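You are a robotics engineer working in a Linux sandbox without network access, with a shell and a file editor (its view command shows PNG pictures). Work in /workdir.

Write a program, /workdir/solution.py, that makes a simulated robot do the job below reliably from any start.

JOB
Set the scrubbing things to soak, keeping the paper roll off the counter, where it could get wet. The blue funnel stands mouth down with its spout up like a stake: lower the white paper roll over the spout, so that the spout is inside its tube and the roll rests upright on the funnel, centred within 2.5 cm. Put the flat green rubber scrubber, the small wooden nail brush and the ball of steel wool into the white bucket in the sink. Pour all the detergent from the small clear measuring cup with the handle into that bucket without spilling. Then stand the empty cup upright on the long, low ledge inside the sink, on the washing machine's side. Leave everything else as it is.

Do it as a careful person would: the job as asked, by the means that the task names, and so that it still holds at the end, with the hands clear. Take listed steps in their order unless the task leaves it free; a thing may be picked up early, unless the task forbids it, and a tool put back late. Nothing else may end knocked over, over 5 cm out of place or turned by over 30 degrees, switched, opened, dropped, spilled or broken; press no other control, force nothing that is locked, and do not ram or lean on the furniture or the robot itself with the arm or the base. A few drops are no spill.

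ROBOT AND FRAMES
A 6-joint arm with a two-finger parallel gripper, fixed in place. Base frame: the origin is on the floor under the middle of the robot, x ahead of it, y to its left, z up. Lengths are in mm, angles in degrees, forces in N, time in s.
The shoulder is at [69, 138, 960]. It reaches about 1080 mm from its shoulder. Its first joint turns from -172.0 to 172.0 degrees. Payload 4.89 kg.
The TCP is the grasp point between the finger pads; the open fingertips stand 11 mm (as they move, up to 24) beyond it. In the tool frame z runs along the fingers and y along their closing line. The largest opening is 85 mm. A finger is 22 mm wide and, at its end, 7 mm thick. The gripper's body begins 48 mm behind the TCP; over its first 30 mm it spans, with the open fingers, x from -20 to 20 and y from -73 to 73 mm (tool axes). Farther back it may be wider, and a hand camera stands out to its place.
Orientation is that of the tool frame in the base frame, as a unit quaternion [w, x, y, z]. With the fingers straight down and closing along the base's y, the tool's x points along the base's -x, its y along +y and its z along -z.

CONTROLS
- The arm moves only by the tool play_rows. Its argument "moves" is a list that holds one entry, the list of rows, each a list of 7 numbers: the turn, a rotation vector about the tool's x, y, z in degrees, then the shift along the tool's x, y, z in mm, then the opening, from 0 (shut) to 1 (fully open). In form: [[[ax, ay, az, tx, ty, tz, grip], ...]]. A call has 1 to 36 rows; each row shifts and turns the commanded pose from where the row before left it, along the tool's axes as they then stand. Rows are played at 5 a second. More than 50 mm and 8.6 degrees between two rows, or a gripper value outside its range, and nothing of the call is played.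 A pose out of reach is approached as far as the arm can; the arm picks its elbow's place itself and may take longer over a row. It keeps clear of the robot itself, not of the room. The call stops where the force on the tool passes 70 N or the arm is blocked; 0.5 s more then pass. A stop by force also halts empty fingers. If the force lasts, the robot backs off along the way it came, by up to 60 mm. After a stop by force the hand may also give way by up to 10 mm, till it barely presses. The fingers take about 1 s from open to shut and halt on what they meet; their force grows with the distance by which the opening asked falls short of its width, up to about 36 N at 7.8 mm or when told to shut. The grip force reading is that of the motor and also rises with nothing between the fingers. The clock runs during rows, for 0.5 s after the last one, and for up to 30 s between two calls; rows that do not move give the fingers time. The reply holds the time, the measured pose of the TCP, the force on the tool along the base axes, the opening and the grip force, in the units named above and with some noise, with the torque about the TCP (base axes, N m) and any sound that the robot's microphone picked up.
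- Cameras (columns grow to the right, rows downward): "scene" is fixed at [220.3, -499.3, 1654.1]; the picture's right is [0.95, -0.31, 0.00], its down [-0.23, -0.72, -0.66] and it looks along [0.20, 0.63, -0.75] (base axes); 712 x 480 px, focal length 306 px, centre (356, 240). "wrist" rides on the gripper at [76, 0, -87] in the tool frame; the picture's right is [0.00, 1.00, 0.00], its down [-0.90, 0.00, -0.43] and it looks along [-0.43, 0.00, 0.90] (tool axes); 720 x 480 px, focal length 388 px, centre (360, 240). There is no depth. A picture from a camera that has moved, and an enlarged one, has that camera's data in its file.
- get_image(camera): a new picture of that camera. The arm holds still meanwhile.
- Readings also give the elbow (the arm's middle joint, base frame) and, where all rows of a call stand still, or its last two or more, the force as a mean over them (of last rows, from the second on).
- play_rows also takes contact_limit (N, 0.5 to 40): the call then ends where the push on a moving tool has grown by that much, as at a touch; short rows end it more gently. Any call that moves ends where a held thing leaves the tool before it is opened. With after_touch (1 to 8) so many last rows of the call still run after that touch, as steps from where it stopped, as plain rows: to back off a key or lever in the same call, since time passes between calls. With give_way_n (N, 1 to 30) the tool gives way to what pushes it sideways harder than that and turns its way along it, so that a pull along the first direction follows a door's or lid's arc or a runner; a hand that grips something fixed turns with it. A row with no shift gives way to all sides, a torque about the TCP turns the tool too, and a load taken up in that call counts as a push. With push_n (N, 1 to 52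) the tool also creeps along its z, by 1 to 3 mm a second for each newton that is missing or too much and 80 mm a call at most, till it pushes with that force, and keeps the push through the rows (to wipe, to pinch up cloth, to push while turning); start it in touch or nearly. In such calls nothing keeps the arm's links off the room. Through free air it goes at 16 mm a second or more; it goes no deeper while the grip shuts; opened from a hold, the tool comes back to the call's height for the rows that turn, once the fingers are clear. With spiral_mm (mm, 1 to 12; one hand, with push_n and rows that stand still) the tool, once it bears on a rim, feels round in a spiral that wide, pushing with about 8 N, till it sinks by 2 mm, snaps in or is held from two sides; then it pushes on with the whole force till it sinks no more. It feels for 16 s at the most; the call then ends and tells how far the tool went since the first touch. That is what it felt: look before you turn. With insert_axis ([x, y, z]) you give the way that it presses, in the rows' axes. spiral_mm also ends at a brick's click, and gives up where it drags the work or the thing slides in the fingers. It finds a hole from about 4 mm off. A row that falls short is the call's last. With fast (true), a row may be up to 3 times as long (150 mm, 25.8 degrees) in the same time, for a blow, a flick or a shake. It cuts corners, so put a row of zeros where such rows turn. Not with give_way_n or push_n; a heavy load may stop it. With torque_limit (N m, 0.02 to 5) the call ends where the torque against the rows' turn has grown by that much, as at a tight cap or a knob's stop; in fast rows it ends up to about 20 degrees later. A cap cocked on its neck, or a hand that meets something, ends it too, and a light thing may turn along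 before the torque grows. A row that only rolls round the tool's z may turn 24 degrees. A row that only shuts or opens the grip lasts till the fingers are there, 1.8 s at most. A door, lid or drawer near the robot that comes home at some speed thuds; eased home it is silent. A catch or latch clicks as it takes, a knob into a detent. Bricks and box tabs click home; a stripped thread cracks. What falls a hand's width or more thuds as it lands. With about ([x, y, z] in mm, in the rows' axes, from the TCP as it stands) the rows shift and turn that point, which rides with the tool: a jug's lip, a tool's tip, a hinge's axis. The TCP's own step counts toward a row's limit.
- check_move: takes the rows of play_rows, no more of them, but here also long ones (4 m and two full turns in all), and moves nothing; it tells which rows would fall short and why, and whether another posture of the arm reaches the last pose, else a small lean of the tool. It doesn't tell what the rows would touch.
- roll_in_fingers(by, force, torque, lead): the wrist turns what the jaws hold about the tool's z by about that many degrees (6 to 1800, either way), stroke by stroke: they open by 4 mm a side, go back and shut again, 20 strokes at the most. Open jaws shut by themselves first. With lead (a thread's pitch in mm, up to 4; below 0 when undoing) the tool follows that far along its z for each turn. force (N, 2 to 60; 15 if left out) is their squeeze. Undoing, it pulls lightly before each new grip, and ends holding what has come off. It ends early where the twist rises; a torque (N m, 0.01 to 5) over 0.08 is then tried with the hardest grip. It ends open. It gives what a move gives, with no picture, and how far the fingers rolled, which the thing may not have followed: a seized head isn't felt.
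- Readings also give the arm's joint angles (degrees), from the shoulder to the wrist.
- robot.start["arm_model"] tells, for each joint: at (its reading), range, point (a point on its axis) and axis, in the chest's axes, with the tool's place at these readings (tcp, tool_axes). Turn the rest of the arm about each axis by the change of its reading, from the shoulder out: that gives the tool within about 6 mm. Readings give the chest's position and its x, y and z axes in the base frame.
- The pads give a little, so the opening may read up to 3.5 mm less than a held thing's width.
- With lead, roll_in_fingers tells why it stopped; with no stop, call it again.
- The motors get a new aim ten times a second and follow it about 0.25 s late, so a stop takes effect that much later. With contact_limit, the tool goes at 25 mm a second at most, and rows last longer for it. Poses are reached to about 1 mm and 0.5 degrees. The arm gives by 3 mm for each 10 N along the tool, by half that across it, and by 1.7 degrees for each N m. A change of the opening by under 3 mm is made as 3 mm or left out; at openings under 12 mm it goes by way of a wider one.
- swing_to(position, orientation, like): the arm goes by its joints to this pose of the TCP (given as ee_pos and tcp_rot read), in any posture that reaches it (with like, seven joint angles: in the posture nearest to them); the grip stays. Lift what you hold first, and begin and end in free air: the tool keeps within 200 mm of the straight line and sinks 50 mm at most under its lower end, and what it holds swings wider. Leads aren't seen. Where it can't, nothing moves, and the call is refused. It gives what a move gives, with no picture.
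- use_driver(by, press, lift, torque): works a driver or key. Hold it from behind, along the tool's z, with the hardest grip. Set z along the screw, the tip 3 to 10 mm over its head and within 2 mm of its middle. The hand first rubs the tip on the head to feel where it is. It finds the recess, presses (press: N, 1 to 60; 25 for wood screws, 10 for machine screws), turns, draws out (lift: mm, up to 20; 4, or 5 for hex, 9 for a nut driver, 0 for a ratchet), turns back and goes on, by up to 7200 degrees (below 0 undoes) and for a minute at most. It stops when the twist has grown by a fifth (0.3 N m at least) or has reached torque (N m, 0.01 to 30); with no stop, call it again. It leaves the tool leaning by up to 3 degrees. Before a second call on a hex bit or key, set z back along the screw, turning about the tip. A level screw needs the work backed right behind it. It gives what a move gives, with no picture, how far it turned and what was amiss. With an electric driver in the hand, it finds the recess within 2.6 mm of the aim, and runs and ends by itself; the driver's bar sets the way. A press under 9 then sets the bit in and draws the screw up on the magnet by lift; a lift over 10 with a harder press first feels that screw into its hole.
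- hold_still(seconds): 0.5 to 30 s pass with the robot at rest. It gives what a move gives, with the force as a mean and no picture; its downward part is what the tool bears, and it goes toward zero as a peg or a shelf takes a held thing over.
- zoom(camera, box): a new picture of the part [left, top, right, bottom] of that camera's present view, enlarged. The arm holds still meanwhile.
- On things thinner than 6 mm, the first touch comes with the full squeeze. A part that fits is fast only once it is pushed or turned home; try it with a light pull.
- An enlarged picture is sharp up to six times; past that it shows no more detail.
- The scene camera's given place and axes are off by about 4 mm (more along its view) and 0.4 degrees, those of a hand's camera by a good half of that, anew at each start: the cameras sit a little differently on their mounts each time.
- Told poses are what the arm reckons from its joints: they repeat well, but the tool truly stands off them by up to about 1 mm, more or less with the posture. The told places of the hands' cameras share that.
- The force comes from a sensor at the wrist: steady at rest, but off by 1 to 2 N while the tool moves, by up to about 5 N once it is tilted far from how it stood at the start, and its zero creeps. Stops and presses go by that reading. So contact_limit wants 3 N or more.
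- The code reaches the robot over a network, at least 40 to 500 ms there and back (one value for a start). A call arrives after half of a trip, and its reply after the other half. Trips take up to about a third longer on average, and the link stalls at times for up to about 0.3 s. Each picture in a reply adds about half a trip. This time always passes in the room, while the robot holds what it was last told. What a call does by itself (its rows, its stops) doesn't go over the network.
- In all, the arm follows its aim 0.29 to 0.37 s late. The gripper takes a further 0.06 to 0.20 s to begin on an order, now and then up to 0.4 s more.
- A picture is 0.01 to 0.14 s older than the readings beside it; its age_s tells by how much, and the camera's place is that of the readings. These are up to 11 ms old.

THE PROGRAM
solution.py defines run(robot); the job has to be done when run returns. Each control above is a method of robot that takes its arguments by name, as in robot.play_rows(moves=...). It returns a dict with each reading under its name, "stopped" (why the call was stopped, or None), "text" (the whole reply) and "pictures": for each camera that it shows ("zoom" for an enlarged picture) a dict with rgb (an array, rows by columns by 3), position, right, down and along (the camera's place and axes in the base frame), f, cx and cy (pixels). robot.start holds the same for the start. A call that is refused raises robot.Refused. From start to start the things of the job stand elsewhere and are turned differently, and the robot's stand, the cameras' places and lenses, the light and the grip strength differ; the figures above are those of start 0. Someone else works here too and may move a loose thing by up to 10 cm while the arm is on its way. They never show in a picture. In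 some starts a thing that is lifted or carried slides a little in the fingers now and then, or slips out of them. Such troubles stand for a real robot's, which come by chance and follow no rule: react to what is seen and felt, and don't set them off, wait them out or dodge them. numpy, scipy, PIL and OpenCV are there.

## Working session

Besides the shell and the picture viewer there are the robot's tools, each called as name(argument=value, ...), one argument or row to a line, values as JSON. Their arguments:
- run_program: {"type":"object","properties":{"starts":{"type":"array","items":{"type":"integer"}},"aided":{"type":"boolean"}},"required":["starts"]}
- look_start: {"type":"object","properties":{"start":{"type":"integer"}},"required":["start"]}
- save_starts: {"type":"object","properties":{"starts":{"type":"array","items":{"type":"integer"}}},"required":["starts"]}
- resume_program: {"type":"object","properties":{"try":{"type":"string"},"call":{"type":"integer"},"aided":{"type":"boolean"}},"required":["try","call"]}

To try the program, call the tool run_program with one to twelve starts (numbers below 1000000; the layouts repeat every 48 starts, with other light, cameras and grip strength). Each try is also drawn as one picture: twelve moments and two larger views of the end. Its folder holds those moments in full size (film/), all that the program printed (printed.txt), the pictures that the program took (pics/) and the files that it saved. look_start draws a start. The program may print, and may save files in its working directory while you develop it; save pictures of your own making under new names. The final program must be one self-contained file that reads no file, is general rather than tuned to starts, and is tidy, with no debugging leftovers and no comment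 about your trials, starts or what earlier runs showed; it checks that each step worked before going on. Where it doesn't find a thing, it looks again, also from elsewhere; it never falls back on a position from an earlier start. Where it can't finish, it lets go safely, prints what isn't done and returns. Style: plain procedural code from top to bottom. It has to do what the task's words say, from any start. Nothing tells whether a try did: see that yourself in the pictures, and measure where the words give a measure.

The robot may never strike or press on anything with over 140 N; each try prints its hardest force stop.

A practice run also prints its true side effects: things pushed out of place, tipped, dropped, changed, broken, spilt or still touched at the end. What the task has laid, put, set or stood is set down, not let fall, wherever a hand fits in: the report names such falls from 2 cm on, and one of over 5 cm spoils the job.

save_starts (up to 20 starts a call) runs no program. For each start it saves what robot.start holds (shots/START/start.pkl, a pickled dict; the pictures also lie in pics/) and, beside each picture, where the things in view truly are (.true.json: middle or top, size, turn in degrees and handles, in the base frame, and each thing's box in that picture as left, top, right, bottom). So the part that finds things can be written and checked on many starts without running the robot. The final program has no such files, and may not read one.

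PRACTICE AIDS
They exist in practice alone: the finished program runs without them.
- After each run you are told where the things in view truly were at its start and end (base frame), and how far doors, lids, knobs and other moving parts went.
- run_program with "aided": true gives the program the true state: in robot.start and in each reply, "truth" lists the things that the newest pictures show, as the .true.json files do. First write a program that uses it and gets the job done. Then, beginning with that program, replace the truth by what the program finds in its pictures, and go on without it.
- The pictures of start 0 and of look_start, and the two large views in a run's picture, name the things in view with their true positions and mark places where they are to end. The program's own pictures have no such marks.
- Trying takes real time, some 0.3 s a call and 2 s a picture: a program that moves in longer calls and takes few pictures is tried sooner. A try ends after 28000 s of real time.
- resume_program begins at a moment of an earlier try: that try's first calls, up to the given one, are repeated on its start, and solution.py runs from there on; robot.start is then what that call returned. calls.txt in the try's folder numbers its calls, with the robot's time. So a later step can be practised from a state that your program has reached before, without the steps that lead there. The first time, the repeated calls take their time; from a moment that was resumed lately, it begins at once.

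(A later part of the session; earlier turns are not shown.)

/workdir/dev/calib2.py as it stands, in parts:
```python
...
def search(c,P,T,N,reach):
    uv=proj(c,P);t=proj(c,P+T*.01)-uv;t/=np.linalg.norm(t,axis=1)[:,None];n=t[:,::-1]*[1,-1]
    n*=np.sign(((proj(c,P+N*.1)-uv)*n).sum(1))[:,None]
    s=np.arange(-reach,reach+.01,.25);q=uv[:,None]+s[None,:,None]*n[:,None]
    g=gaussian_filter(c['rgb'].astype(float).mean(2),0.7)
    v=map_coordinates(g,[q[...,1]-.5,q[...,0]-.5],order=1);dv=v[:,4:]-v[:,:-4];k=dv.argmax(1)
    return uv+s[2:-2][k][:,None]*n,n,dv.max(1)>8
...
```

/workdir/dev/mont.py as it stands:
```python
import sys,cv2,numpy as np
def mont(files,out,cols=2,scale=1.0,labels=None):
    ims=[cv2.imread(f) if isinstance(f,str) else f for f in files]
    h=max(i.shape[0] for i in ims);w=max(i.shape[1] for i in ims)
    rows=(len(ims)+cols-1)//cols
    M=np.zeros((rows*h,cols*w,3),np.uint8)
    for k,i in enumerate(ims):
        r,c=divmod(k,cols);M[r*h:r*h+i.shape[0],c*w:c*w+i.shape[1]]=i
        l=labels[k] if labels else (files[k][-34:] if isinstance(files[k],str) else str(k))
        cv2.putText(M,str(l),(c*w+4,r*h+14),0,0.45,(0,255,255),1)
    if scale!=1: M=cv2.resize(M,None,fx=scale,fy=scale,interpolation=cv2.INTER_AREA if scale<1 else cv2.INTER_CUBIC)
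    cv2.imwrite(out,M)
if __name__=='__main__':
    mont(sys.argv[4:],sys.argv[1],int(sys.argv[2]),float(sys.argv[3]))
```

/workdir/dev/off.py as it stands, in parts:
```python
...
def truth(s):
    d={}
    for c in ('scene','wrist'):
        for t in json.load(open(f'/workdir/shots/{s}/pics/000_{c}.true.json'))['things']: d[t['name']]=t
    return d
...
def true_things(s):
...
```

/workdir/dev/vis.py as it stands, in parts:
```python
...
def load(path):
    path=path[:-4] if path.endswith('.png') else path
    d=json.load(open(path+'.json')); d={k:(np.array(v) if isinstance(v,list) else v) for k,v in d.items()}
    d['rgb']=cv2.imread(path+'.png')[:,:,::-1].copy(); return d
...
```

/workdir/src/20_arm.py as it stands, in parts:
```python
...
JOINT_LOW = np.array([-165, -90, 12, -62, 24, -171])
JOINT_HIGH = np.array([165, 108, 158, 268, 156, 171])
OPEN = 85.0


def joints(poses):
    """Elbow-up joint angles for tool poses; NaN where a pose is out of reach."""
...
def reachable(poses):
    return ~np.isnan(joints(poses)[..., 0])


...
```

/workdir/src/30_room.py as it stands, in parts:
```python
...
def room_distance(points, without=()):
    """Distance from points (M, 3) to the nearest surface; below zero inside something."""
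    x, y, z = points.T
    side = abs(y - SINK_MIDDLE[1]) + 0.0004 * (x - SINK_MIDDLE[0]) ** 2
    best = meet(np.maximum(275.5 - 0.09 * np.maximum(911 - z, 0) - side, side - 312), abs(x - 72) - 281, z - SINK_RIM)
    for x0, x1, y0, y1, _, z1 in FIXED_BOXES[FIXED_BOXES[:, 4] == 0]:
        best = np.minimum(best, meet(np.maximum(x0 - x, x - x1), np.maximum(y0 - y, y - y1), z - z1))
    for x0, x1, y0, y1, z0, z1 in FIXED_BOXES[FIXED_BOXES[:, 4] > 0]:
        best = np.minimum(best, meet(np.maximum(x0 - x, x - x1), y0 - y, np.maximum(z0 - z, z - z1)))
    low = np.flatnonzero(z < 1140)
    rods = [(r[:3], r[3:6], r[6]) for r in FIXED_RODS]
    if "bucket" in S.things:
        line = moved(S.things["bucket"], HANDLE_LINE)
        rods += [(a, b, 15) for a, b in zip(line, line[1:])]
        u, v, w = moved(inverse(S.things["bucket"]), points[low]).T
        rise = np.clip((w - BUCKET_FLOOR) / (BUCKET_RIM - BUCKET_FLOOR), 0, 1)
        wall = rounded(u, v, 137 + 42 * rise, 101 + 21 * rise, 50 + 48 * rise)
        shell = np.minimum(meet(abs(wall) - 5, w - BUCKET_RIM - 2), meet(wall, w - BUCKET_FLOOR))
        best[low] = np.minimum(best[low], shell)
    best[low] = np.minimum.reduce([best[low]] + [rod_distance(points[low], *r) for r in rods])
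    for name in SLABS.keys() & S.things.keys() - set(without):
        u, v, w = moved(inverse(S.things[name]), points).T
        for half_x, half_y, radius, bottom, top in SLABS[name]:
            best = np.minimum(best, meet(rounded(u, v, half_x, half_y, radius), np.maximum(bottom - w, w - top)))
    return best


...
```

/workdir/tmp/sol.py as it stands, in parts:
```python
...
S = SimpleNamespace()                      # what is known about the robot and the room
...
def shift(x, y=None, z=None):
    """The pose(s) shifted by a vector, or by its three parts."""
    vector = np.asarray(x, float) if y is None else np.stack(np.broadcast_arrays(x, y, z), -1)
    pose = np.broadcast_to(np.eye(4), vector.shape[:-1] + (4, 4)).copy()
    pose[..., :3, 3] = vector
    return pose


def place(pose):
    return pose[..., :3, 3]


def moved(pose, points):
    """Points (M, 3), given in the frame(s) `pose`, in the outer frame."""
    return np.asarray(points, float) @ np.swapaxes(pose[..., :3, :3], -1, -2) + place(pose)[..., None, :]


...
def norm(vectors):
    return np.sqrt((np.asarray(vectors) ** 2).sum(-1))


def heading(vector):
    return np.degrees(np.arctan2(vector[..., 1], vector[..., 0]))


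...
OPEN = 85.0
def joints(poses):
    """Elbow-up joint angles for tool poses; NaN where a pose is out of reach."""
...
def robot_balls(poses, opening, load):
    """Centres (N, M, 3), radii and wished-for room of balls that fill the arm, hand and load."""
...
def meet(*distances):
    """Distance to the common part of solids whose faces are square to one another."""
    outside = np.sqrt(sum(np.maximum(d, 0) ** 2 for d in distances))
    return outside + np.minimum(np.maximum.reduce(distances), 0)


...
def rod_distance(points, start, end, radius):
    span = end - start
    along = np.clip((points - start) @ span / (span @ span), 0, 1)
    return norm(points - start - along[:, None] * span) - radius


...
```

```bash
cd /workdir/dev; cat > t6.py <<'E'
from off import *
import re
S.sink=np.eye(4); S.arm=shift(60,0,960)
D=pickle.load(open('../runs/012_start17/checks.pkl','rb'))
from collections import Counter
print(Counter(re.sub(r'[\d.]+(, )?','',t)[:110] for P,t in D))
def gaps(P):
    c,r,w=robot_balls(P,OPEN,None)
    pts=c.reshape(-1,3)
    m=(rod_distance(pts,np.array([-75,-180,800.]),np.array([-75,-180,1480.]),22).reshape(len(P),-1)-r)
    h=(norm(c-[-50,-180,1520])-r)
    return m,h
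okm=[];okh=[]
for P,t in D:
    m,h=gaps(P)
    k=re.search(r'row (\d+): ([^;]*); short by ([\d.]+)',t)
    if k:
        i=int(k.group(1))-1
        print(i,k.group(2)[:40],k.group(3),'mast',m[max(i-1,0)].min().round(),m[i].min().round(),m[i].argmin(),'head',h[max(i-1,0)].min().round(),h[i].min().round(),h[i].argmin(),joints(P[i]),place(P[i]))
        n=i
    else: n=len(P)
    if n: okm.append(m[:n].min()); okh.append(h[:n].min())
print(np.sort(okm)[:20],np.sort(okh)[:20])
E
python3 t6.py
```

```text
Counter({'every row is in reach': 162, "would fall short: row  (row : the arm would meet the robot's body; short by  mm and  degrees; no clear posture": 72, "would fall short: row  (row : the arm would meet the robot's body; short by  mm and  degrees; another posture ": 26})
33 the arm would meet the robot's body 14.0 mast 44.0 45.0 18 head 54.0 58.0 18 [-97.4 -16.1  89.7  57.6 112.9  70.1] [  61.5 -295.3 1237.2]
23 the arm would meet the robot's body 20.0 mast 15.0 3.0 18 head 108.0 107.0 19 [-120.8  -32.9  113.4   78.7  111.3  -24.9] [ -27.5 -237.1 1152.6]
34 the arm would meet the robot's body 12.0 mast 171.0 180.0 4 head 215.0 225.0 4 [-38.4  18.   79.9 129.5 148.2  68.6] [ 541.8 -473.1 1254.9]
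10 the arm would meet the robot's body 12.0 mast 116.0 110.0 18 head 107.0 104.0 18 [-86.6 -34.6  87.2  41.1  89.9 -44.3] [ 201.5 -111.5 1290.9]
17 the arm would meet the robot's body 22.0 mast 50.0 30.0 30 head 52.0 35.0 30 [-142.7  -41.1   99.7   45.1   92.2  -73.6] [  59.1 -157.7 1225.9]
16 the arm would meet the robot's body 12.0 mast 122.0 112.0 18 head 107.0 97.0 18 [-75.1 -22.3  81.5  30.7  99.8 -31. ] [ 188.1 -120.5 1296.7]
14 the arm would meet the robot's body 7.0 mast 121.0 107.0 119 head 114.0 112.0 18 [-93.6 -35.7  86.7  60.3 101.6 -99.4] [ 132.8 -199.  1333.9]
26 the arm would meet the robot's body 4.0 mast 94.0 86.0 13 head 87.0 79.0 14 [-88.9  -9.1  68.8  26.4  82.   19.4] [ 232.  -220.  1321.9]
10 the arm would meet the robot's body 9.0 mast 121.0 118.0 18 head 124.0 124.0 18 [-105.   -40.6   94.7   51.    88.   -68. ] [ 164.4 -160.1 1265.4]
11 the arm would meet the robot's body 4.0 mast 112.0 101.0 18 head 102.0 93.0 18 [-74.5 -25.7  88.1  56.4  90.1 -42.5] [ 252.2 -192.7 1273.7]
12 the arm would meet the robot's body 10.0 mast 114.0 107.0 18 head 106.0 100.0 18 [-78.8 -33.7  88.5  48.8  99.7 -65.8] [ 182.2 -137.7 1291.7]
7 the arm would meet the robot's body 4.0 mast 118.0 111.0 18 head 113.0 109.0 18 [-80.9 -37.1  91.6  49.   92.5 -40.9] [ 203.8 -117.9 1276.2]
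16 the arm would meet the robot's body 9.0 mast 114.0 102.0 119 head 131.0 123.0 18 [-116.7  -35.5   84.8   42.    79.4 -129. ] [ 166.2 -186.7 1313.1]
31 the arm would meet the robot's body 7.0 mast 1.0 -11.0 18 head 264.0 267.0 14 [-111.   -25.6  136.7   92.6  140.6  -54.1] [ -71.  -193.8 1024.1]
17 the arm would meet the robot's body 12.0 mast 119.0 114.0 18 head 106.0 101.0 18 [-99.9 -30.6  79.6  28.7  96.7 -41.2] [ 148.8 -107.1 1322.9]
8 the arm would meet the robot's body 3.0 mast 108.0 98.0 18 head 105.0 97.0 18 [-77.  -34.8  93.9  62.   81.9 -42. ] [ 269.9 -162.8 1275.8]
10 the arm would meet the robot's body 4.0 mast 137.0 128.0 18 head 121.0 112.0 18 [-69.4 -25.   79.8  65.7  80.4 -56.7] [ 323.1 -204.8 1355.5]
21 the arm would meet the robot's body 12.0 mast 89.0 77.0 29 head 81.0 70.0 30 [-150.1  -48.    95.6   42.5   63.5  -87.5] [ 133.7 -236.9 1284.5]
16 the arm would meet the robot's body 14.0 mast 100.0 88.0 119 head 123.0 108.0 29 [-120.8  -32.    79.6   34.2   80.9 -134.6] [ 153.7 -179.6 1329.3]
13 the arm would meet the robot's body 19.0 mast 103.0 94.0 18 head 95.0 88.0 18 [-76.3 -29.8  90.6  69.5  88.5 -50.3] [ 259.5 -225.2 1295.8]
16 the arm would meet the robot's body 3.0 mast 35.0 19.0 18 head 114.0 119.0 18 [-119.   -35.4  115.4   83.2   57.8  -94.5] [ 168.  -347.3 1175.8]
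8 the arm would meet the robot's body 11.0 mast 116.0 108.0 18 head 110.0 105.0 18 [-81.5 -36.   90.6  57.2  93.3 -78.3] [ 205.6 -160.6 1294. ]
23 the arm would meet the robot's body 7.0 mast 129.0 118.0 87 head 124.0 112.0 32 [-120.9  -27.3   71.5   29.7   79.4  -50.4] [ 153.4 -191.3 1363.1]
13 the arm would meet the robot's body 27.0 mast 98.0 77.0 119 head 118.0 114.0 18 [-103.1  -41.4  100.7   59.7  110.8  -77.1] [  70.9 -164.1 1253.7]
17 the arm would meet the robot's body 7.0 mast 115.0 113.0 18 head 114.0 113.0 18 [-85.6 -38.2  92.   63.3  81.2 -62.4] [ 245.3 -178.3 1306.2]
8 the arm would meet the robot's body 3.0 mast 118.0 109.0 18 head 111.0 104.0 18 [-77.3 -34.8  90.   47.   92.3 -70.8] [ 212.8 -112.7 1279.3]
34 the arm would meet the robot's body 14.0 mast -1.0 1.0 18 head 163.0 168.0 15 [-107.7  -19.   116.5   76.4  113.8  -87.1] [  14.3 -262.4 1068.1]
9 the arm would meet the robot's body 8.0 mast 108.0 104.0 18 head 109.0 108.0 18 [-81.7 -38.5  96.1  64.7  77.6 -50.2] [ 272.1 -166.1 1280.7]
23 the arm would meet the robot's body 22.0 mast 21.0 8.0 18 head 192.0 205.0 30 [-120.6  -34.1  131.5  112.7   46.8  -76.4] [ 168.3 -405.1 1117.6]
16 the arm would meet the robot's body 26.0 mast 8.0 -14.0 96 head 80.0 70.0 30 [-135.6  -40.9  105.7   58.1  109.6  -82.4] [  -9.8 -142.3 1209.9]
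35 the arm would meet the robot's body 4.0 mast 10.0 6.0 119 head 78.0 84.0 30 [-139.   -37.2  117.    92.5   84.1  -43.1] [ -46.6 -303.4 1155.6]
20 the arm would meet the robot's body 14.0 mast 123.0 118.0 18 head 108.0 104.0 18 [-72.  -23.6  82.2  65.6 100.1 -49.5] [ 237.4 -250.5 1329.2]
14 the arm would meet the robot's body 22.0 mast 80.0 65.0 18 head 108.0 101.0 18 [-115.   -39.5  107.1   56.5   65.6 -120.3] [ 209.3 -232.9 1201.3]
22 the arm would meet the robot's body 15.0 mast 81.0 79.0 87 head 77.0 73.0 29 [-131.7  -41.4   99.5   81.9   70.8  -24.7] [  62.5 -317.7 1316.9]
15 the arm would meet the robot's body 13.0 mast 110.0 109.0 18 head 111.0 111.0 18 [-84.1 -38.7  94.3  68.6  64.2 -53.3] [ 319.  -178.2 1323.3]
12 the arm would meet the robot's body 7.0 mast 103.0 94.0 18 head 97.0 89.0 18 [-76.4 -31.1  91.7  60.8  65.5 -87. ] [ 339.9 -161.6 1296. ]
14 the arm would meet the robot's body 4.0 mast 124.0 117.0 18 head 109.0 101.0 18 [-79.9 -29.   80.4  39.5 100.5 -35.7] [ 174.6 -131.3 1322.8]
17 the arm would meet the robot's body 14.0 mast 122.0 116.0 18 head 104.0 99.0 18 [-76.7 -20.2  77.8  50.7  96.2 -54.7] [ 223.5 -223.1 1318.4]
19 the arm would meet the robot's body 18.0 mast -5.0 -19.0 30 head 67.0 77.0 30 [-148.1  -40.8  110.6   49.7   64.4 -148.1] [  93.6 -260.2 1177.5]
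21 the arm would meet the robot's body 6.0 mast 77.0 67.0 18 head 72.0 63.0 18 [-86.3 -22.5  89.8  39.8  84.9 -13.3] [ 226.5 -166.1 1243.8]
29 the arm would meet the robot's body 5.0 mast 4.0 -6.0 18 head 226.0 236.0 30 [-110.8  -28.6  133.3  133.8   85.8  -49.8] [  66.7 -409.5 1071.8]
23 the arm would meet the robot's body 16.0 mast 13.0 9.0 18 head 132.0 138.0 15 [-108.7  -16.9  110.1   54.    91.1    4. ] [ 120.8 -224.2 1094.2]
24 the arm would meet the robot's body 15.0 mast 82.0 77.0 12 head 75.0 72.0 13 [-91.2  -3.7  62.5  69.3  92.1 -88.2] [ 176.1 -453.  1366.9]
16 the arm would meet the robot's body 4.0 mast 21.0 1.0 119 head 114.0 99.0 30 [-145.7  -54.2  109.8   71.   102.7 -143.4] [  -8.1 -144.4 1229.1]
15 the arm would meet the robot's body 22.0 mast 108.0 97.0 29 head 101.0 90.0 30 [-124.4  -42.1  102.9   79.9   69.5  -58.8] [ 112.6 -310.2 1285. ]
10 the arm would meet the robot's body 20.0 mast 114.0 113.0 18 head 113.0 115.0 18 [-90.8 -38.8  92.7  57.5  70.6 -68.8] [ 272.  -167.3 1300.7]
20 the arm would meet the robot's body 14.0 mast 80.0 65.0 30 head 75.0 63.0 30 [-131.7  -38.7   93.6   31.    75.3 -148.6] [ 171.5 -168.4 1262.5]
30 the arm would meet the robot's body 20.0 mast 21.0 13.0 20 head 135.0 148.0 30 [-136.3  -35.2  131.8  135.5   76.5   14.4] [ -76.  -393.  1141.8]
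23 the arm would meet the robot's body 12.0 mast 93.0 81.0 55 head 112.0 102.0 58 [-109.6  -25.3   70.7   31.7  102.8    9. ] [  89.2 -157.9 1366.3]
30 the arm would meet the robot's body 18.0 mast -4.0 -16.0 119 head 226.0 232.0 119 [-118.2  -54.   140.7  121.8  132.4 -128.4] [ -75.4 -190.7 1143.9]
12 the arm would meet the robot's body 20.0 mast 104.0 99.0 18 head 107.0 106.0 18 [-85.5 -39.1  97.9  62.1  91.1 -75.4] [ 203.1 -170.6 1257.2]
14 the arm would meet the robot's body 5.0 mast 122.0 116.0 18 head 106.0 99.0 18 [-75.9 -20.6  78.9  45.9  87.9 -71.8] [ 254.2 -188.  1306.2]
10 the arm would meet the robot's body 14.0 mast 112.0 102.0 18 head 104.0 95.0 18 [-76.5 -32.4  89.7  45.3  96.4 -58.6] [ 199.  -121.  1274.8]
35 the arm would meet the robot's body 7.0 mast 95.0 92.0 18 head 88.0 85.0 18 [-77.1 -26.6  90.1  65.8  97.2  -8. ] [ 221.7 -240.4 1279.3]
21 the arm would meet the robot's body 21.0 mast -8.0 -11.0 18 head 115.0 129.0 18 [-110.8  -19.4  110.4   53.3  105.4  -24.1] [  58.6 -199.9 1108.6]
11 the arm would meet the robot's body 14.0 mast 113.0 105.0 18 head 102.0 93.0 18 [-76.3 -29.9  86.3  50.4  72.3 -94.4] [ 306.6 -135.4 1305.7]
26 the arm would meet the robot's body 20.0 mast 12.0 15.0 18 head 163.0 168.0 14 [-107.5  -15.9  115.3  139.4   99.9 -151.7] [  -2.1 -504.9 1186.5]
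10 the arm would meet the robot's body 20.0 mast 122.0 111.0 18 head 109.0 98.0 18 [-72.9 -27.8  85.   50.4  98.  -44.9] [ 215.4 -163.9 1298.3]
9 the arm would meet the robot's body 4.0 mast 135.0 121.0 18 head 122.0 107.0 18 [-69.5 -25.8  83.6  42.4  95.2 -23.2] [ 227.7 -128.5 1292.4]
13 the arm would meet the robot's body 20.0 mast 132.0 124.0 18 head 113.0 105.0 18 [-75.3 -24.3  76.6  55.2  98.8 -83.5] [ 216.4 -215.  1352.8]
17 the arm would meet the robot's body 17.0 mast 115.0 113.0 18 head 114.0 113.0 18 [ -90.1  -38.2   91.8   61.6   98.1 -100.4] [ 159.6 -185.2 1303.2]
35 the arm would meet the robot's body 3.0 mast 129.0 132.0 18 head 234.0 241.0 18 [-64.4 -29.  124.5 120.5 146.2  47.9] [ 142.8 -328.1 1214.1]
16 the arm would meet the robot's body 13.0 mast 114.0 105.0 18 head 104.0 96.0 18 [-76.6 -31.8  87.8  31.7 107.4 -36. ] [ 142.6  -80.2 1288.4]
28 the arm would meet the robot's body 7.0 mast 14.0 8.0 8 head 123.0 118.0 4 [-110.1   17.    79.    48.7  117.8  -12.6] [ -66.1 -406.1 1106.9]
21 the arm would meet the robot's body 3.0 mast 124.0 118.0 14 head 103.0 96.0 18 [-82.  -17.3  71.5  31.7 122.3 -43.4] [  93.3 -203.2 1367.7]
9 the arm would meet the robot's body 18.0 mast 115.0 108.0 18 head 106.0 100.0 18 [-87.4 -33.4  85.8  51.6  88.7 -95.5] [ 207.3 -167.1 1310.8]
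31 the arm would meet the robot's body 7.0 mast 17.0 16.0 30 head 141.0 150.0 30 [-138.7  -38.   128.3  103.5   73.4  -46. ] [ -16.5 -337.8 1089.6]
11 the arm would meet the robot's body 4.0 mast 104.0 95.0 18 head 102.0 96.0 18 [-78.4 -35.2  95.3  54.4  96.3 -40.3] [ 199.6 -145.1 1253.8]
22 the arm would meet the robot's body 10.0 mast 129.0 127.0 18 head 109.0 105.0 18 [ -82.   -23.    71.9   48.6   75.1 -105.7] [ 286.1 -198.8 1374.4]
23 the arm would meet the robot's body 16.0 mast 16.0 1.0 119 head 63.0 50.0 29 [-142.4  -41.3   92.8   43.4   97.1 -156.9] [  50.8 -138.3 1271.2]
23 the arm would meet the robot's body 11.0 mast 86.0 76.0 13 head 86.0 77.0 14 [-90.9  -9.8  77.3  23.2  90.   10.8] [ 191.  -194.6 1285.7]
20 the arm would meet the robot's body 6.0 mast 98.0 92.0 18 head 93.0 89.0 18 [-77.4 -32.1  93.1  51.8  78.4 -31.3] [ 277.  -134.  1260.1]
33 the arm would meet the robot's body 5.0 mast -2.0 -11.0 18 head 235.0 243.0 15 [-110.3  -27.1  132.4   90.6   55.6 -134.6] [ 233.7 -309.9 1016.2]
15 the arm would meet the robot's body 5.0 mast 132.0 126.0 18 head 115.0 110.0 18 [-72.  -26.3  79.   54.9  87.7 -23.6] [ 268.5 -176.6 1340.7]
14 the arm would meet the robot's body 12.0 mast 105.0 100.0 18 head 104.0 100.0 18 [-79.8 -36.2  94.   60.4  82.5 -86.4] [ 256.8 -158.8 1276.6]
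9 the arm would meet the robot's body 18.0 mast 114.0 110.0 18 head 114.0 112.0 18 [ -89.9  -38.8   93.5   47.8   77.7 -103.7] [ 245.8 -124.4 1271.3]
15 the arm would meet the robot's body 24.0 mast 56.0 38.0 30 head 60.0 48.0 30 [-137.7  -41.9  104.1   56.9   75.2  -74.8] [  87.5 -239.6 1216.7]
30 the arm would meet the robot's body 11.0 mast 29.0 23.0 20 head 161.0 164.0 21 [-136.   -37.1  123.2   65.5   74.3 -156.8] [  93.6 -245.1 1072.2]
20 the arm would meet the robot's body 6.0 mast 115.0 112.0 18 head 108.0 105.0 18 [-85.1 -34.3  86.6  69.   89.4 -78.5] [ 216.3 -223.1 1348. ]
18 the arm would meet the robot's body 18.0 mast 43.0 27.0 119 head 86.0 80.0 30 [-133.2  -41.8  107.    51.    86.  -129.9] [  94.8 -183.7 1183. ]
27 the arm would meet the robot's body 9.0 mast 7.0 -4.0 18 head 137.0 144.0 18 [-112.8  -31.7  119.3   69.9   95.8 -115.9] [  87.4 -218.  1078.3]
15 the arm would meet the robot's body 25.0 mast 37.0 16.0 96 head 68.0 48.0 30 [-149.9  -48.1  103.3   57.1   86.5  -76.1] [  36.2 -185.8 1229.9]
19 the arm would meet the robot's body 5.0 mast 128.0 111.0 96 head 112.0 105.0 18 [-88.7 -23.9  71.   19.9 112.8 -38.3] [ 102.7 -101.  1371.1]
27 the arm would meet the robot's body 15.0 mast 18.0 6.0 18 head 96.0 98.0 18 [-118.9  -33.1  111.9   67.3   94.6  -52.4] [  62.6 -232.2 1135.6]
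18 the arm would meet the robot's body 24.0 mast 11.0 -11.0 18 head 91.0 96.0 18 [-118.5  -30.7  111.5   56.4  114.8  -51.4] [   7.2 -165.1 1146.7]
19 the arm would meet the robot's body 19.0 mast 13.0 10.0 4 head 131.0 126.0 4 [ 37.6 -20.9  96.4  89.2  82.8  61.3] [ 262.7  363.2 1246. ]
25 the arm would meet the robot's body 6.0 mast 14.0 7.0 4 head 145.0 140.0 4 [ 32.7 -25.4 121.9 102.   46.1  91.3] [ 168.8  428.8 1136. ]
25 the arm would meet the robot's body 6.0 mast 14.0 13.0 4 head 132.0 127.0 4 [ 36.1 -20.9 124.1  89.8 110.2 -14.9] [ 252.2  202.4 1023.3]
32 the arm would meet the robot's body 5.0 mast -8.0 -16.0 4 head 126.0 130.0 4 [-111.6   29.2   38.6    4.1   65.1    2. ] [ 125.5 -475.1 1292.3]
15 the arm would meet the robot's body 13.0 mast 20.0 1.0 4 head 161.0 156.0 8 [ 33.1 -30.8 100.1  89.5 101.5  38.2] [ 285.4  249.2 1275.5]
11 the arm would meet the robot's body 5.0 mast 129.0 121.0 18 head 116.0 108.0 18 [-69.2 -26.3  83.9  63.5  83.2 -33.8] [ 306.7 -191.5 1322.7]
20 the arm would meet the robot's body 17.0 mast 10.0 5.0 4 head 137.0 133.0 4 [ 34.7 -23.8 108.7  97.2  95.7 -55.1] [ 299.6  300.2 1169.3]
32 the arm would meet the robot's body 6.0 mast 35.0 21.0 8 head 198.0 197.0 11 [ 33.  -46.  118.6 109.2 123.3  36.4] [ 285.   147.5 1269.4]
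32 the arm would meet the robot's body 12.0 mast -7.0 -14.0 18 head 183.0 153.0 4 [-108.8    6.4  150.3  137.8   73.7  -79.3] [ 179.8 -274.7  770. ]
30 the arm would meet the robot's body 11.0 mast 2.0 -5.0 18 head 64.0 70.0 18 [-109.9  -18.3  100.    38.3   79.5    3.4] [ 171.8 -214.6 1178.4]
12 the arm would meet the robot's body 15.0 mast 15.0 3.0 4 head 151.0 138.0 4 [ 33.9 -25.6 118.  109.3 105.5  27.6] [ 329.5  264.9 1132.7]
15 the arm would meet the robot's body 7.0 mast 18.0 5.0 4 head 156.0 147.0 4 [ 32.3 -27.6 100.3  87.   91.7  30. ] [ 274.3  285.5 1243.6]
14 the arm would meet the robot's body 4.0 mast 25.0 8.0 4 head 169.0 156.0 4 [ 31.2 -29.7 106.9  85.6 113.9  51.4] [ 300.5  187.5 1211.4]
[-9.4 -8.3 -7.5 -7.3 -4.9 -4.6 -3.6 -2.4 -1.8 -0.9 -0.4  2.3  3.6  4.9  4.9  5.3  6.3  6.9  8.4  8.8] [51.5 51.7 52.  58.2 60.1 63.1 63.5 66.4 66.7 68.3 70.  70.2 71.4 71.8 74.9 75.5 75.8 77.2 77.6 78.6]
```

```bash
cd /workdir/dev; cat > t6.py <<'E'
from off import *
import re
from scipy.optimize import differential_evolution, minimize
S.sink=np.eye(4); S.arm=shift(60,0,960)
D=pickle.load(open('../runs/012_start17/checks.pkl','rb'))
OK=[];BAD=[]
for P,t in D:
    k=re.search(r'row (\d+): ([^;]*); short by ([\d.]+)',t)
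    n=int(k.group(1))-1 if k else len(P)
    OK+=list(P[max(0,n-6):n]) if k else list(P[::3])
    if k: BAD.append(P[n])
OK=np.array(OK);BAD=np.array(BAD)
def balls(P):
    c,r,w=robot_balls(P,OPEN,None); keep=r>8
    return c[:,keep],r[keep]
co,r=balls(OK);cb,_=balls(BAD)
def mast(c): return (rod_distance(c.reshape(-1,3),np.array([-75,-180,800.]),np.array([-75,-180,1480.]),22).reshape(len(c),-1)-r).min(1)
mb=mast(cb); sw=joints(BAD)[:,4]
sel=(mb>25)&(sw<145)
cb=cb[sel]; print(len(cb))
co=co[(norm(co-[-50,-180,1520])-r).min(1)<220]; print(len(co))
def box(c,v):
    d=abs(c-v[:3])-v[3:6]
    return (meet(d[...,0],d[...,1],d[...,2])-r).min(1)-v[6]
def cost(v):
    b=box(cb,v);o=box(co,v)
    return (np.maximum(b,0)**2).sum()*3+(np.maximum(-o,0)**2).sum()*0.3
R=differential_evolution(cost,[(-100,40),(-220,-140),(1450,1620),(0,120),(0,120),(0,90),(0,60)],seed=0,maxiter=80,popsize=10,tol=1e-3)
print(R.x,R.fun); print(np.sort(box(cb,R.x))); print(np.sort(box(co,R.x))[:40])
# self collision
q=joints(OK); print('ok swing',np.sort(q[:,4])[[0,1,2,-5,-4,-3,-2,-1]]); print(q[np.argsort(q[:,4])[-8:]])
E
python3 t6.py
```

```text
61
2329
[ -95.8 -140.  1537.8   78.1    7.1   11.    60. ] 4549.344142763673
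[-37.5 -28.4 -24.9 -22.5 -20.4 -16.9 -16.5 -16.1 -16.  -15.8 -15.6 -15.3 -14.9 -14.6 -14.5 -14.4 -14.1 -13.9 -13.7 -13.6 -13.4 -12.  -11.9 -11.6 -11.6 -11.4
 -11.3 -10.   -8.7  -7.2  -7.   -6.9  -6.7  -6.3  -6.2  -5.7  -4.6  -4.4  -4.3  -4.   -3.7  -2.7  -2.3  -1.7  -1.3  -0.5   0.1   0.9   2.    3.4   4.1   5.6
   5.9   6.2   6.5   7.2   7.6   7.6   7.8   7.9  12.5]
[-24.  -22.8 -21.8 -21.  -20.6 -20.1 -18.  -17.8 -17.5 -17.3 -16.8 -13.8 -13.6 -13.3 -13.3 -12.3 -12.2 -12.1 -11.9 -11.9 -11.5 -11.4 -11.2 -11.1 -10.5  -9.9
  -9.8  -9.7  -9.6  -9.4  -9.3  -9.3  -9.   -8.3  -8.2  -8.2  -7.9  -7.9  -7.3  -7.1]
ok swing [ 27.9  28.9  33.5 145.8 146.1 146.9 148.6 153.5]
[[ -38.4   15.    82.9  132.1  144.8   64.9]
 [  -2.1   31.    76.1   89.9  144.9  -56.2]
 [ -91.     8.5  119.4  156.4  145.1 -133.7]
 [ -94.6   20.8  116.2  179.6  145.8 -148.2]
 [ -72.2   36.2   68.6   78.6  146.1  -57.8]
 [ -62.2   47.    77.8  109.8  146.9  112.5]
 [  -2.1   -9.7  121.6  115.6  148.6   88.6]
 [  -1.9   -2.6  117.6  101.   153.5  108.4]]
```

```bash
cd /workdir/dev; cat >> t6.py <<'E'
def cap(c,v): return (rod_distance(c.reshape(-1,3),v[:3],v[3:6],v[6]).reshape(len(c),-1)-r).min(1)
def cost(v):
    b=cap(cb,v);o=cap(co,v)
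    return (np.maximum(b,0)**2).sum()*3+(np.maximum(-o,0)**2).sum()*0.3
for x0 in ([-100,-180,1530,-20,-180,1530,70],[-60,-220,1530,-60,-120,1530,70]):
    R=minimize(cost,x0,method='Powell');print(R.x,R.fun); print(np.sort(cap(cb,R.x))); print(np.sort(cap(co,R.x))[:20])
R=differential_evolution(cost if 0 else (lambda v:(np.maximum(box(cb,v),0)**2).sum()*3+(np.maximum(-box(co,v),0)**2).sum()*0.3),[(-140,40),(-220,-60),(1450,1650),(0,120),(0,120),(0,90),(0,90)],seed=0,maxiter=60,popsize=10,tol=1e-3)
print(R.x,R.fun)
E
sed -i 's/^R=differential_evolution(cost,.*/R=types.SimpleNamespace(x=np.ones(7),fun=0)/; s/^print(R.x,R.fun); print(np.sort(box.*//' t6.py; python3 t6.py | tail -12
```

```text
 [  -1.9   -2.6  117.6  101.   153.5  108.4]]
[ -64.3 -107.1 1521.7  -31.1 -168.9 1565.1   77.6] 1738.0530591120792
[-24.7 -21.7 -21.2 -20.1 -16.5 -15.6 -15.6 -15.2 -14.3 -13.1 -12.  -11.3 -10.8  -9.6  -9.3  -8.   -7.8  -7.6  -7.4  -7.3  -6.4  -5.9  -5.7  -5.1  -4.9  -4.1
  -3.9  -3.6  -3.5  -3.4  -3.4  -3.3  -3.2  -2.9  -2.9  -2.6  -2.6  -2.4  -1.8  -1.7  -1.4  -1.3  -1.   -1.   -0.7  -0.6  -0.6  -0.1   0.1   0.3   0.6   0.8
   1.    1.1   1.8   3.    4.5   5.    5.7   6.3   6.4]
[-28.6 -18.8 -16.7 -16.4 -14.5 -12.6 -11.9 -11.5 -11.4 -10.3 -10.3 -10.2 -10.1 -10.  -10.  -10.   -8.7  -8.6  -8.6  -8.5]
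[ -16.4 -151.7 1562.2  -31.8 -120.7 1515.2   62.1] 1699.5377845421735
[-24.8 -23.3 -17.7 -15.9 -15.7 -14.8 -14.7 -14.4 -14.3 -12.7 -11.3 -10.8 -10.6 -10.6 -10.3  -9.9  -9.9  -9.5  -9.3  -9.2  -9.1  -8.9  -8.6  -8.3  -8.3  -8.2
  -7.7  -7.4  -7.1  -6.7  -6.7  -6.   -5.9  -5.5  -5.4  -5.4  -4.9  -4.6  -4.3  -4.3  -4.2  -4.2  -2.3  -2.2  -0.8  -0.6  -0.1   0.9   1.3   1.4   1.4   1.6
   2.9   3.1   3.3   4.2   4.2   4.4   5.    5.    5.9]
[-23.5 -15.4 -14.9 -14.4 -13.9 -12.6 -11.7 -11.6 -11.4 -11.2 -10.4 -10.  -10.   -9.4  -8.8  -8.5  -7.9  -7.9  -7.7  -7.7]
[ -63.1 -144.  1542.8   16.6    0.     0.    89.7] 4012.5478075368574
```

```bash
cd /workdir; python3 - <<'E'
import re
p='src/20_arm.py'; s=open(p).read()
s=s.replace("JOINT_HIGH = np.array([165, 108, 158, 268, 156, 171])","JOINT_HIGH = np.array([165, 108, 158, 268, 142, 171])")
s=s.replace("OPEN = 85.0\n","OPEN = 85.0\nMAST = np.array([(-135, -180, -160, -135, -180, 560, 30),    # rods in the frame of the first joint\n                 (-120, -130, 570, -95, -160, 595, 88)], float)\n")
open(p,'w').write(s)
p='src/30_room.py'; s=open(p).read()
s=s.replace("    low = np.flatnonzero(z < 1140)\n","    for row in MAST:\n        best = np.minimum(best, rod_distance(points, *moved(S.arm, row[:6].reshape(2, 3)), row[6]))\n    low = np.flatnonzero(z < 1140)\n")
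open(p,'w').write(s)
E
cd dev; cat > t6.py <<'E'
from off import *
import re
S.sink=np.eye(4); S.arm=shift(60,0,960)
D=pickle.load(open('../runs/012_start17/checks.pkl','rb'))
BAD=np.array([P[int(k.group(1))-1] for P,t in D if (k:=re.search(r'row (\d+): ([^;]*); short by ([\d.]+)',t))])
BAD=BAD[reachable(BAD)]
c,r,w=robot_balls(BAD,OPEN,None)
print(np.sort(np.minimum.reduce([rod_distance(c.reshape(-1,3),*moved(S.arm,row[:6].reshape(2,3)),row[6]) for row in MAST]).reshape(len(c),-1).__sub__(r).min(1))[-20:])
for s in range(36):
    T=true_things(s); print(s,' '.join('%s(%d,%d,%d)'%(n[:3],*place(T[n])[:2],heading(T[n][:3,0])) for n in ('roll','funnel','brush','wool','cup','bucket') if n in T))
print(truth(0)['measuring cup'],truth(0)['steel scourer'],truth(0)['nail brush'],truth(0)['silicone scrubber'],truth(0)['funnel'])
E
python3 t6.py
```

```text
[-2.4 -2.2 -1.7 -1.5 -1.4 -1.1 -0.1  0.2  0.4  0.8  1.7  1.9  5.   5.1  6.1  6.8  8.4 10.7 12.7 14.6]
0 rol(-149,-123,13) fun(-1,-145,-3) bru(-170,569,-171) woo(-28,586,59) cup(107,628,-13) buc(53,316,-84)
1 rol(-101,-165,84) fun(97,-145,161) bru(-161,578,-9) woo(76,606,-146) cup(255,640,-71) buc(53,287,-84)
2 rol(-186,-173,46) fun(56,-177,66) bru(-182,610,119) woo(-65,651,-177) cup(279,628,163) buc(53,287,-84)
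3 rol(-108,-169,-126) fun(131,-133,-10) bru(-194,629,-126) woo(-43,621,6) cup(245,630,130) buc(53,287,-84)
4 rol(-185,-168,147) fun(53,-160,95) bru(-187,586,-97) woo(-54,593,-81) cup(240,606,-33) buc(52,313,-84)
5 rol(-162,-168,-33) fun(0,-156,-86) bru(-151,572,138) woo(53,630,172) cup(241,622,-60) buc(52,313,-84)
6 rol(9,-156,46) fun(168,-161,2) bru(-187,635,178) woo(-32,638,108) cup(130,591,105) buc(35,287,-84)
7 rol(-104,-144,35) fun(81,-135,-87) bru(-147,561,19) woo(-8,634,-130) cup(226,627,-139) buc(53,287,-84)
8 rol(-119,-144,80) fun(260,-123,-159) bru(-134,592,-169) woo(61,641,-70) cup(252,649,-94) buc(53,306,-84)
9 rol(-184,-140,-4) fun(35,-169,1) bru(-197,639,91) woo(-111,627,-13) cup(215,598,-42) buc(32,288,-83)
10 rol(-173,-142,-83) fun(77,-187,176) bru(-112,597,-75) woo(-13,597,-1) cup(79,652,54) buc(34,287,-84)
11 rol(-80,-169,174) fun(264,-127,-58) bru(-202,634,102) woo(-98,594,-138) cup(98,634,-132) buc(27,270,0)
12 rol(38,-180,67) fun(238,-148,105) bru(-185,659,162) woo(-2,642,-108) cup(154,602,91) buc(53,310,-83)
13 rol(-152,-184,89) fun(133,-141,-62) bru(-135,650,21) woo(-14,624,-163) cup(86,654,-56) buc(53,314,-84)
14 rol(-156,-134,109) fun(19,-163,91) bru(-205,603,132) woo(13,648,161) cup(162,617,-1) buc(53,301,-84)
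15 rol(-117,-181,174) fun(291,-173,146) bru(-204,591,-32) woo(59,636,-146) cup(194,618,-85) buc(52,296,-84)
16 rol(-175,-153,66) fun(18,-145,-124) bru(-175,578,129) woo(-8,625,22) cup(169,619,12) buc(53,287,-84)
17 rol(-162,-164,-88) fun(44,-160,162) bru(-183,620,56) woo(20,647,152) cup(234,618,-146) buc(52,312,-83)
18 rol(-153,-122,81) fun(308,-137,-128) bru(-141,579,31) woo(26,618,118) cup(185,639,-53) buc(52,311,-83)
19 rol(-185,-128,-122) fun(52,-132,165) bru(-166,654,-163) woo(-9,641,-96) cup(284,603,-37) buc(53,311,-84)
20 rol(-86,-174,96) fun(154,-157,40) bru(-136,665,-8) woo(72,637,-12) cup(205,655,156) buc(53,304,-84)
21 rol(-103,-162,82) fun(294,-164,59) bru(-127,583,53) woo(74,609,-79) cup(274,633,-32) buc(53,287,-84)
22 rol(-124,-171,101) fun(200,-150,-103) bru(-171,647,-8) woo(-38,601,-72) cup(77,653,-171) buc(31,287,-84)
23 rol(-165,-144,92) fun(84,-184,71) bru(-136,640,9) woo(13,594,179) cup(179,632,-103) buc(53,308,-84)
24 rol(-75,-156,-10) fun(99,-170,10) bru(-205,570,-86) woo(19,644,-66) cup(244,620,12) buc(53,311,-83)
25 rol(-131,-128,118) fun(90,-155,-37) bru(-209,619,78) woo(-57,628,-14) cup(223,606,24) buc(38,287,-83)
26 rol(-71,-177,44) fun(185,-156,55) bru(-121,612,-111) woo(3,610,-74) cup(207,610,-7) buc(52,287,-84)
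27 rol(-137,-172,-44) fun(70,-169,175) bru(-201,658,6) woo(-57,593,-15) cup(168,606,88) buc(52,313,-83)
28 rol(-111,-157,-96) fun(95,-139,-24) bru(-135,648,-19) woo(3,624,152) cup(196,610,-66) buc(53,313,-84)
29 rol(-115,-135,74) fun(72,-173,50) bru(-202,579,119) woo(19,647,-38) cup(270,624,103) buc(33,287,-84)
30 rol(-191,-152,-166) fun(214,-147,-81) bru(-175,656,9) woo(29,643,-165) cup(265,641,54) buc(52,311,-83)
31 rol(-162,-159,170) fun(226,-170,99) bru(-206,613,-36) woo(-93,620,75) cup(265,656,155) buc(53,287,-84)
32 rol(-165,-181,-160) fun(299,-154,-106) bru(-115,617,25) woo(66,598,12) cup(290,600,134) buc(53,316,-84)
33 rol(-190,-135,28) fun(149,-147,-129) bru(-187,610,71) woo(-72,649,105) cup(283,605,169) buc(52,313,-84)
34 rol(-120,-124,-157) fun(125,-171,-89) bru(-186,634,85) woo(-109,613,-98) cup(218,651,-87) buc(53,299,-84)
35 rol(-64,-141,-82) fun(259,-137,-165) bru(-188,570,94) woo(-29,633,9) cup(236,637,18) buc(53,287,-84)
{'name': 'measuring cup', 'centre': [707.0, 420.0, 957.0], 'size': [73.0, 45.0, 86.0], 'yaw': -13.0, 'tilt': 0, 'foot_top_z': [914.0, 1000.0], 'box': [554, 325, 597, 380]} {'name': 'steel scourer', 'centre': [572.0, 378.0, 931.0], 'size': [74.0, 74.0, 35.0], 'yaw': 60.0, 'tilt': 0, 'foot_top_z': [914.0, 949.0], 'box': [517, 247, 573, 298]} {'name': 'nail brush', 'centre': [430.0, 361.0, 931.0], 'size': [95.0, 36.0, 34.0], 'yaw': -171.0, 'tilt': 0, 'foot_top_z': [914.0, 948.0], 'box': [539, 136, 577, 214]} {'name': 'silicone scrubber', 'centre': [885.0, 294.0, 935.0], 'size': [79.0, 95.0, 14.0], 'yaw': -90.0, 'tilt': 0, 'foot_top_z': [928.0, 942.0], 'box': [437, 408, 487, 450]} {'name': 'funnel', 'centre': [608.0, -354.0, 976.0], 'size': [135.0, 115.0, 125.0], 'yaw': -3.0, 'tilt': 0, 'foot_top_z': [914.0, 1039.0], 'box': [0, 248, 79, 327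]}
```

```bash
cd /workdir/dev; cat > t7.py <<'E'
from off import *
ims=[]
for s in (20,31,32):
    v=pickle.load(open(f'../runs/010_start{s}/views.pkl','rb'))
    for k in ('nail brush','steel scourer','measuring cup','silicone scrubber'):
        ims.append(v[k]['rgb'][:,:,::-1])
mont(ims,'../tmp/m.png',4,0.6)
E
python3 t7.py
```

```text
(no output)
```

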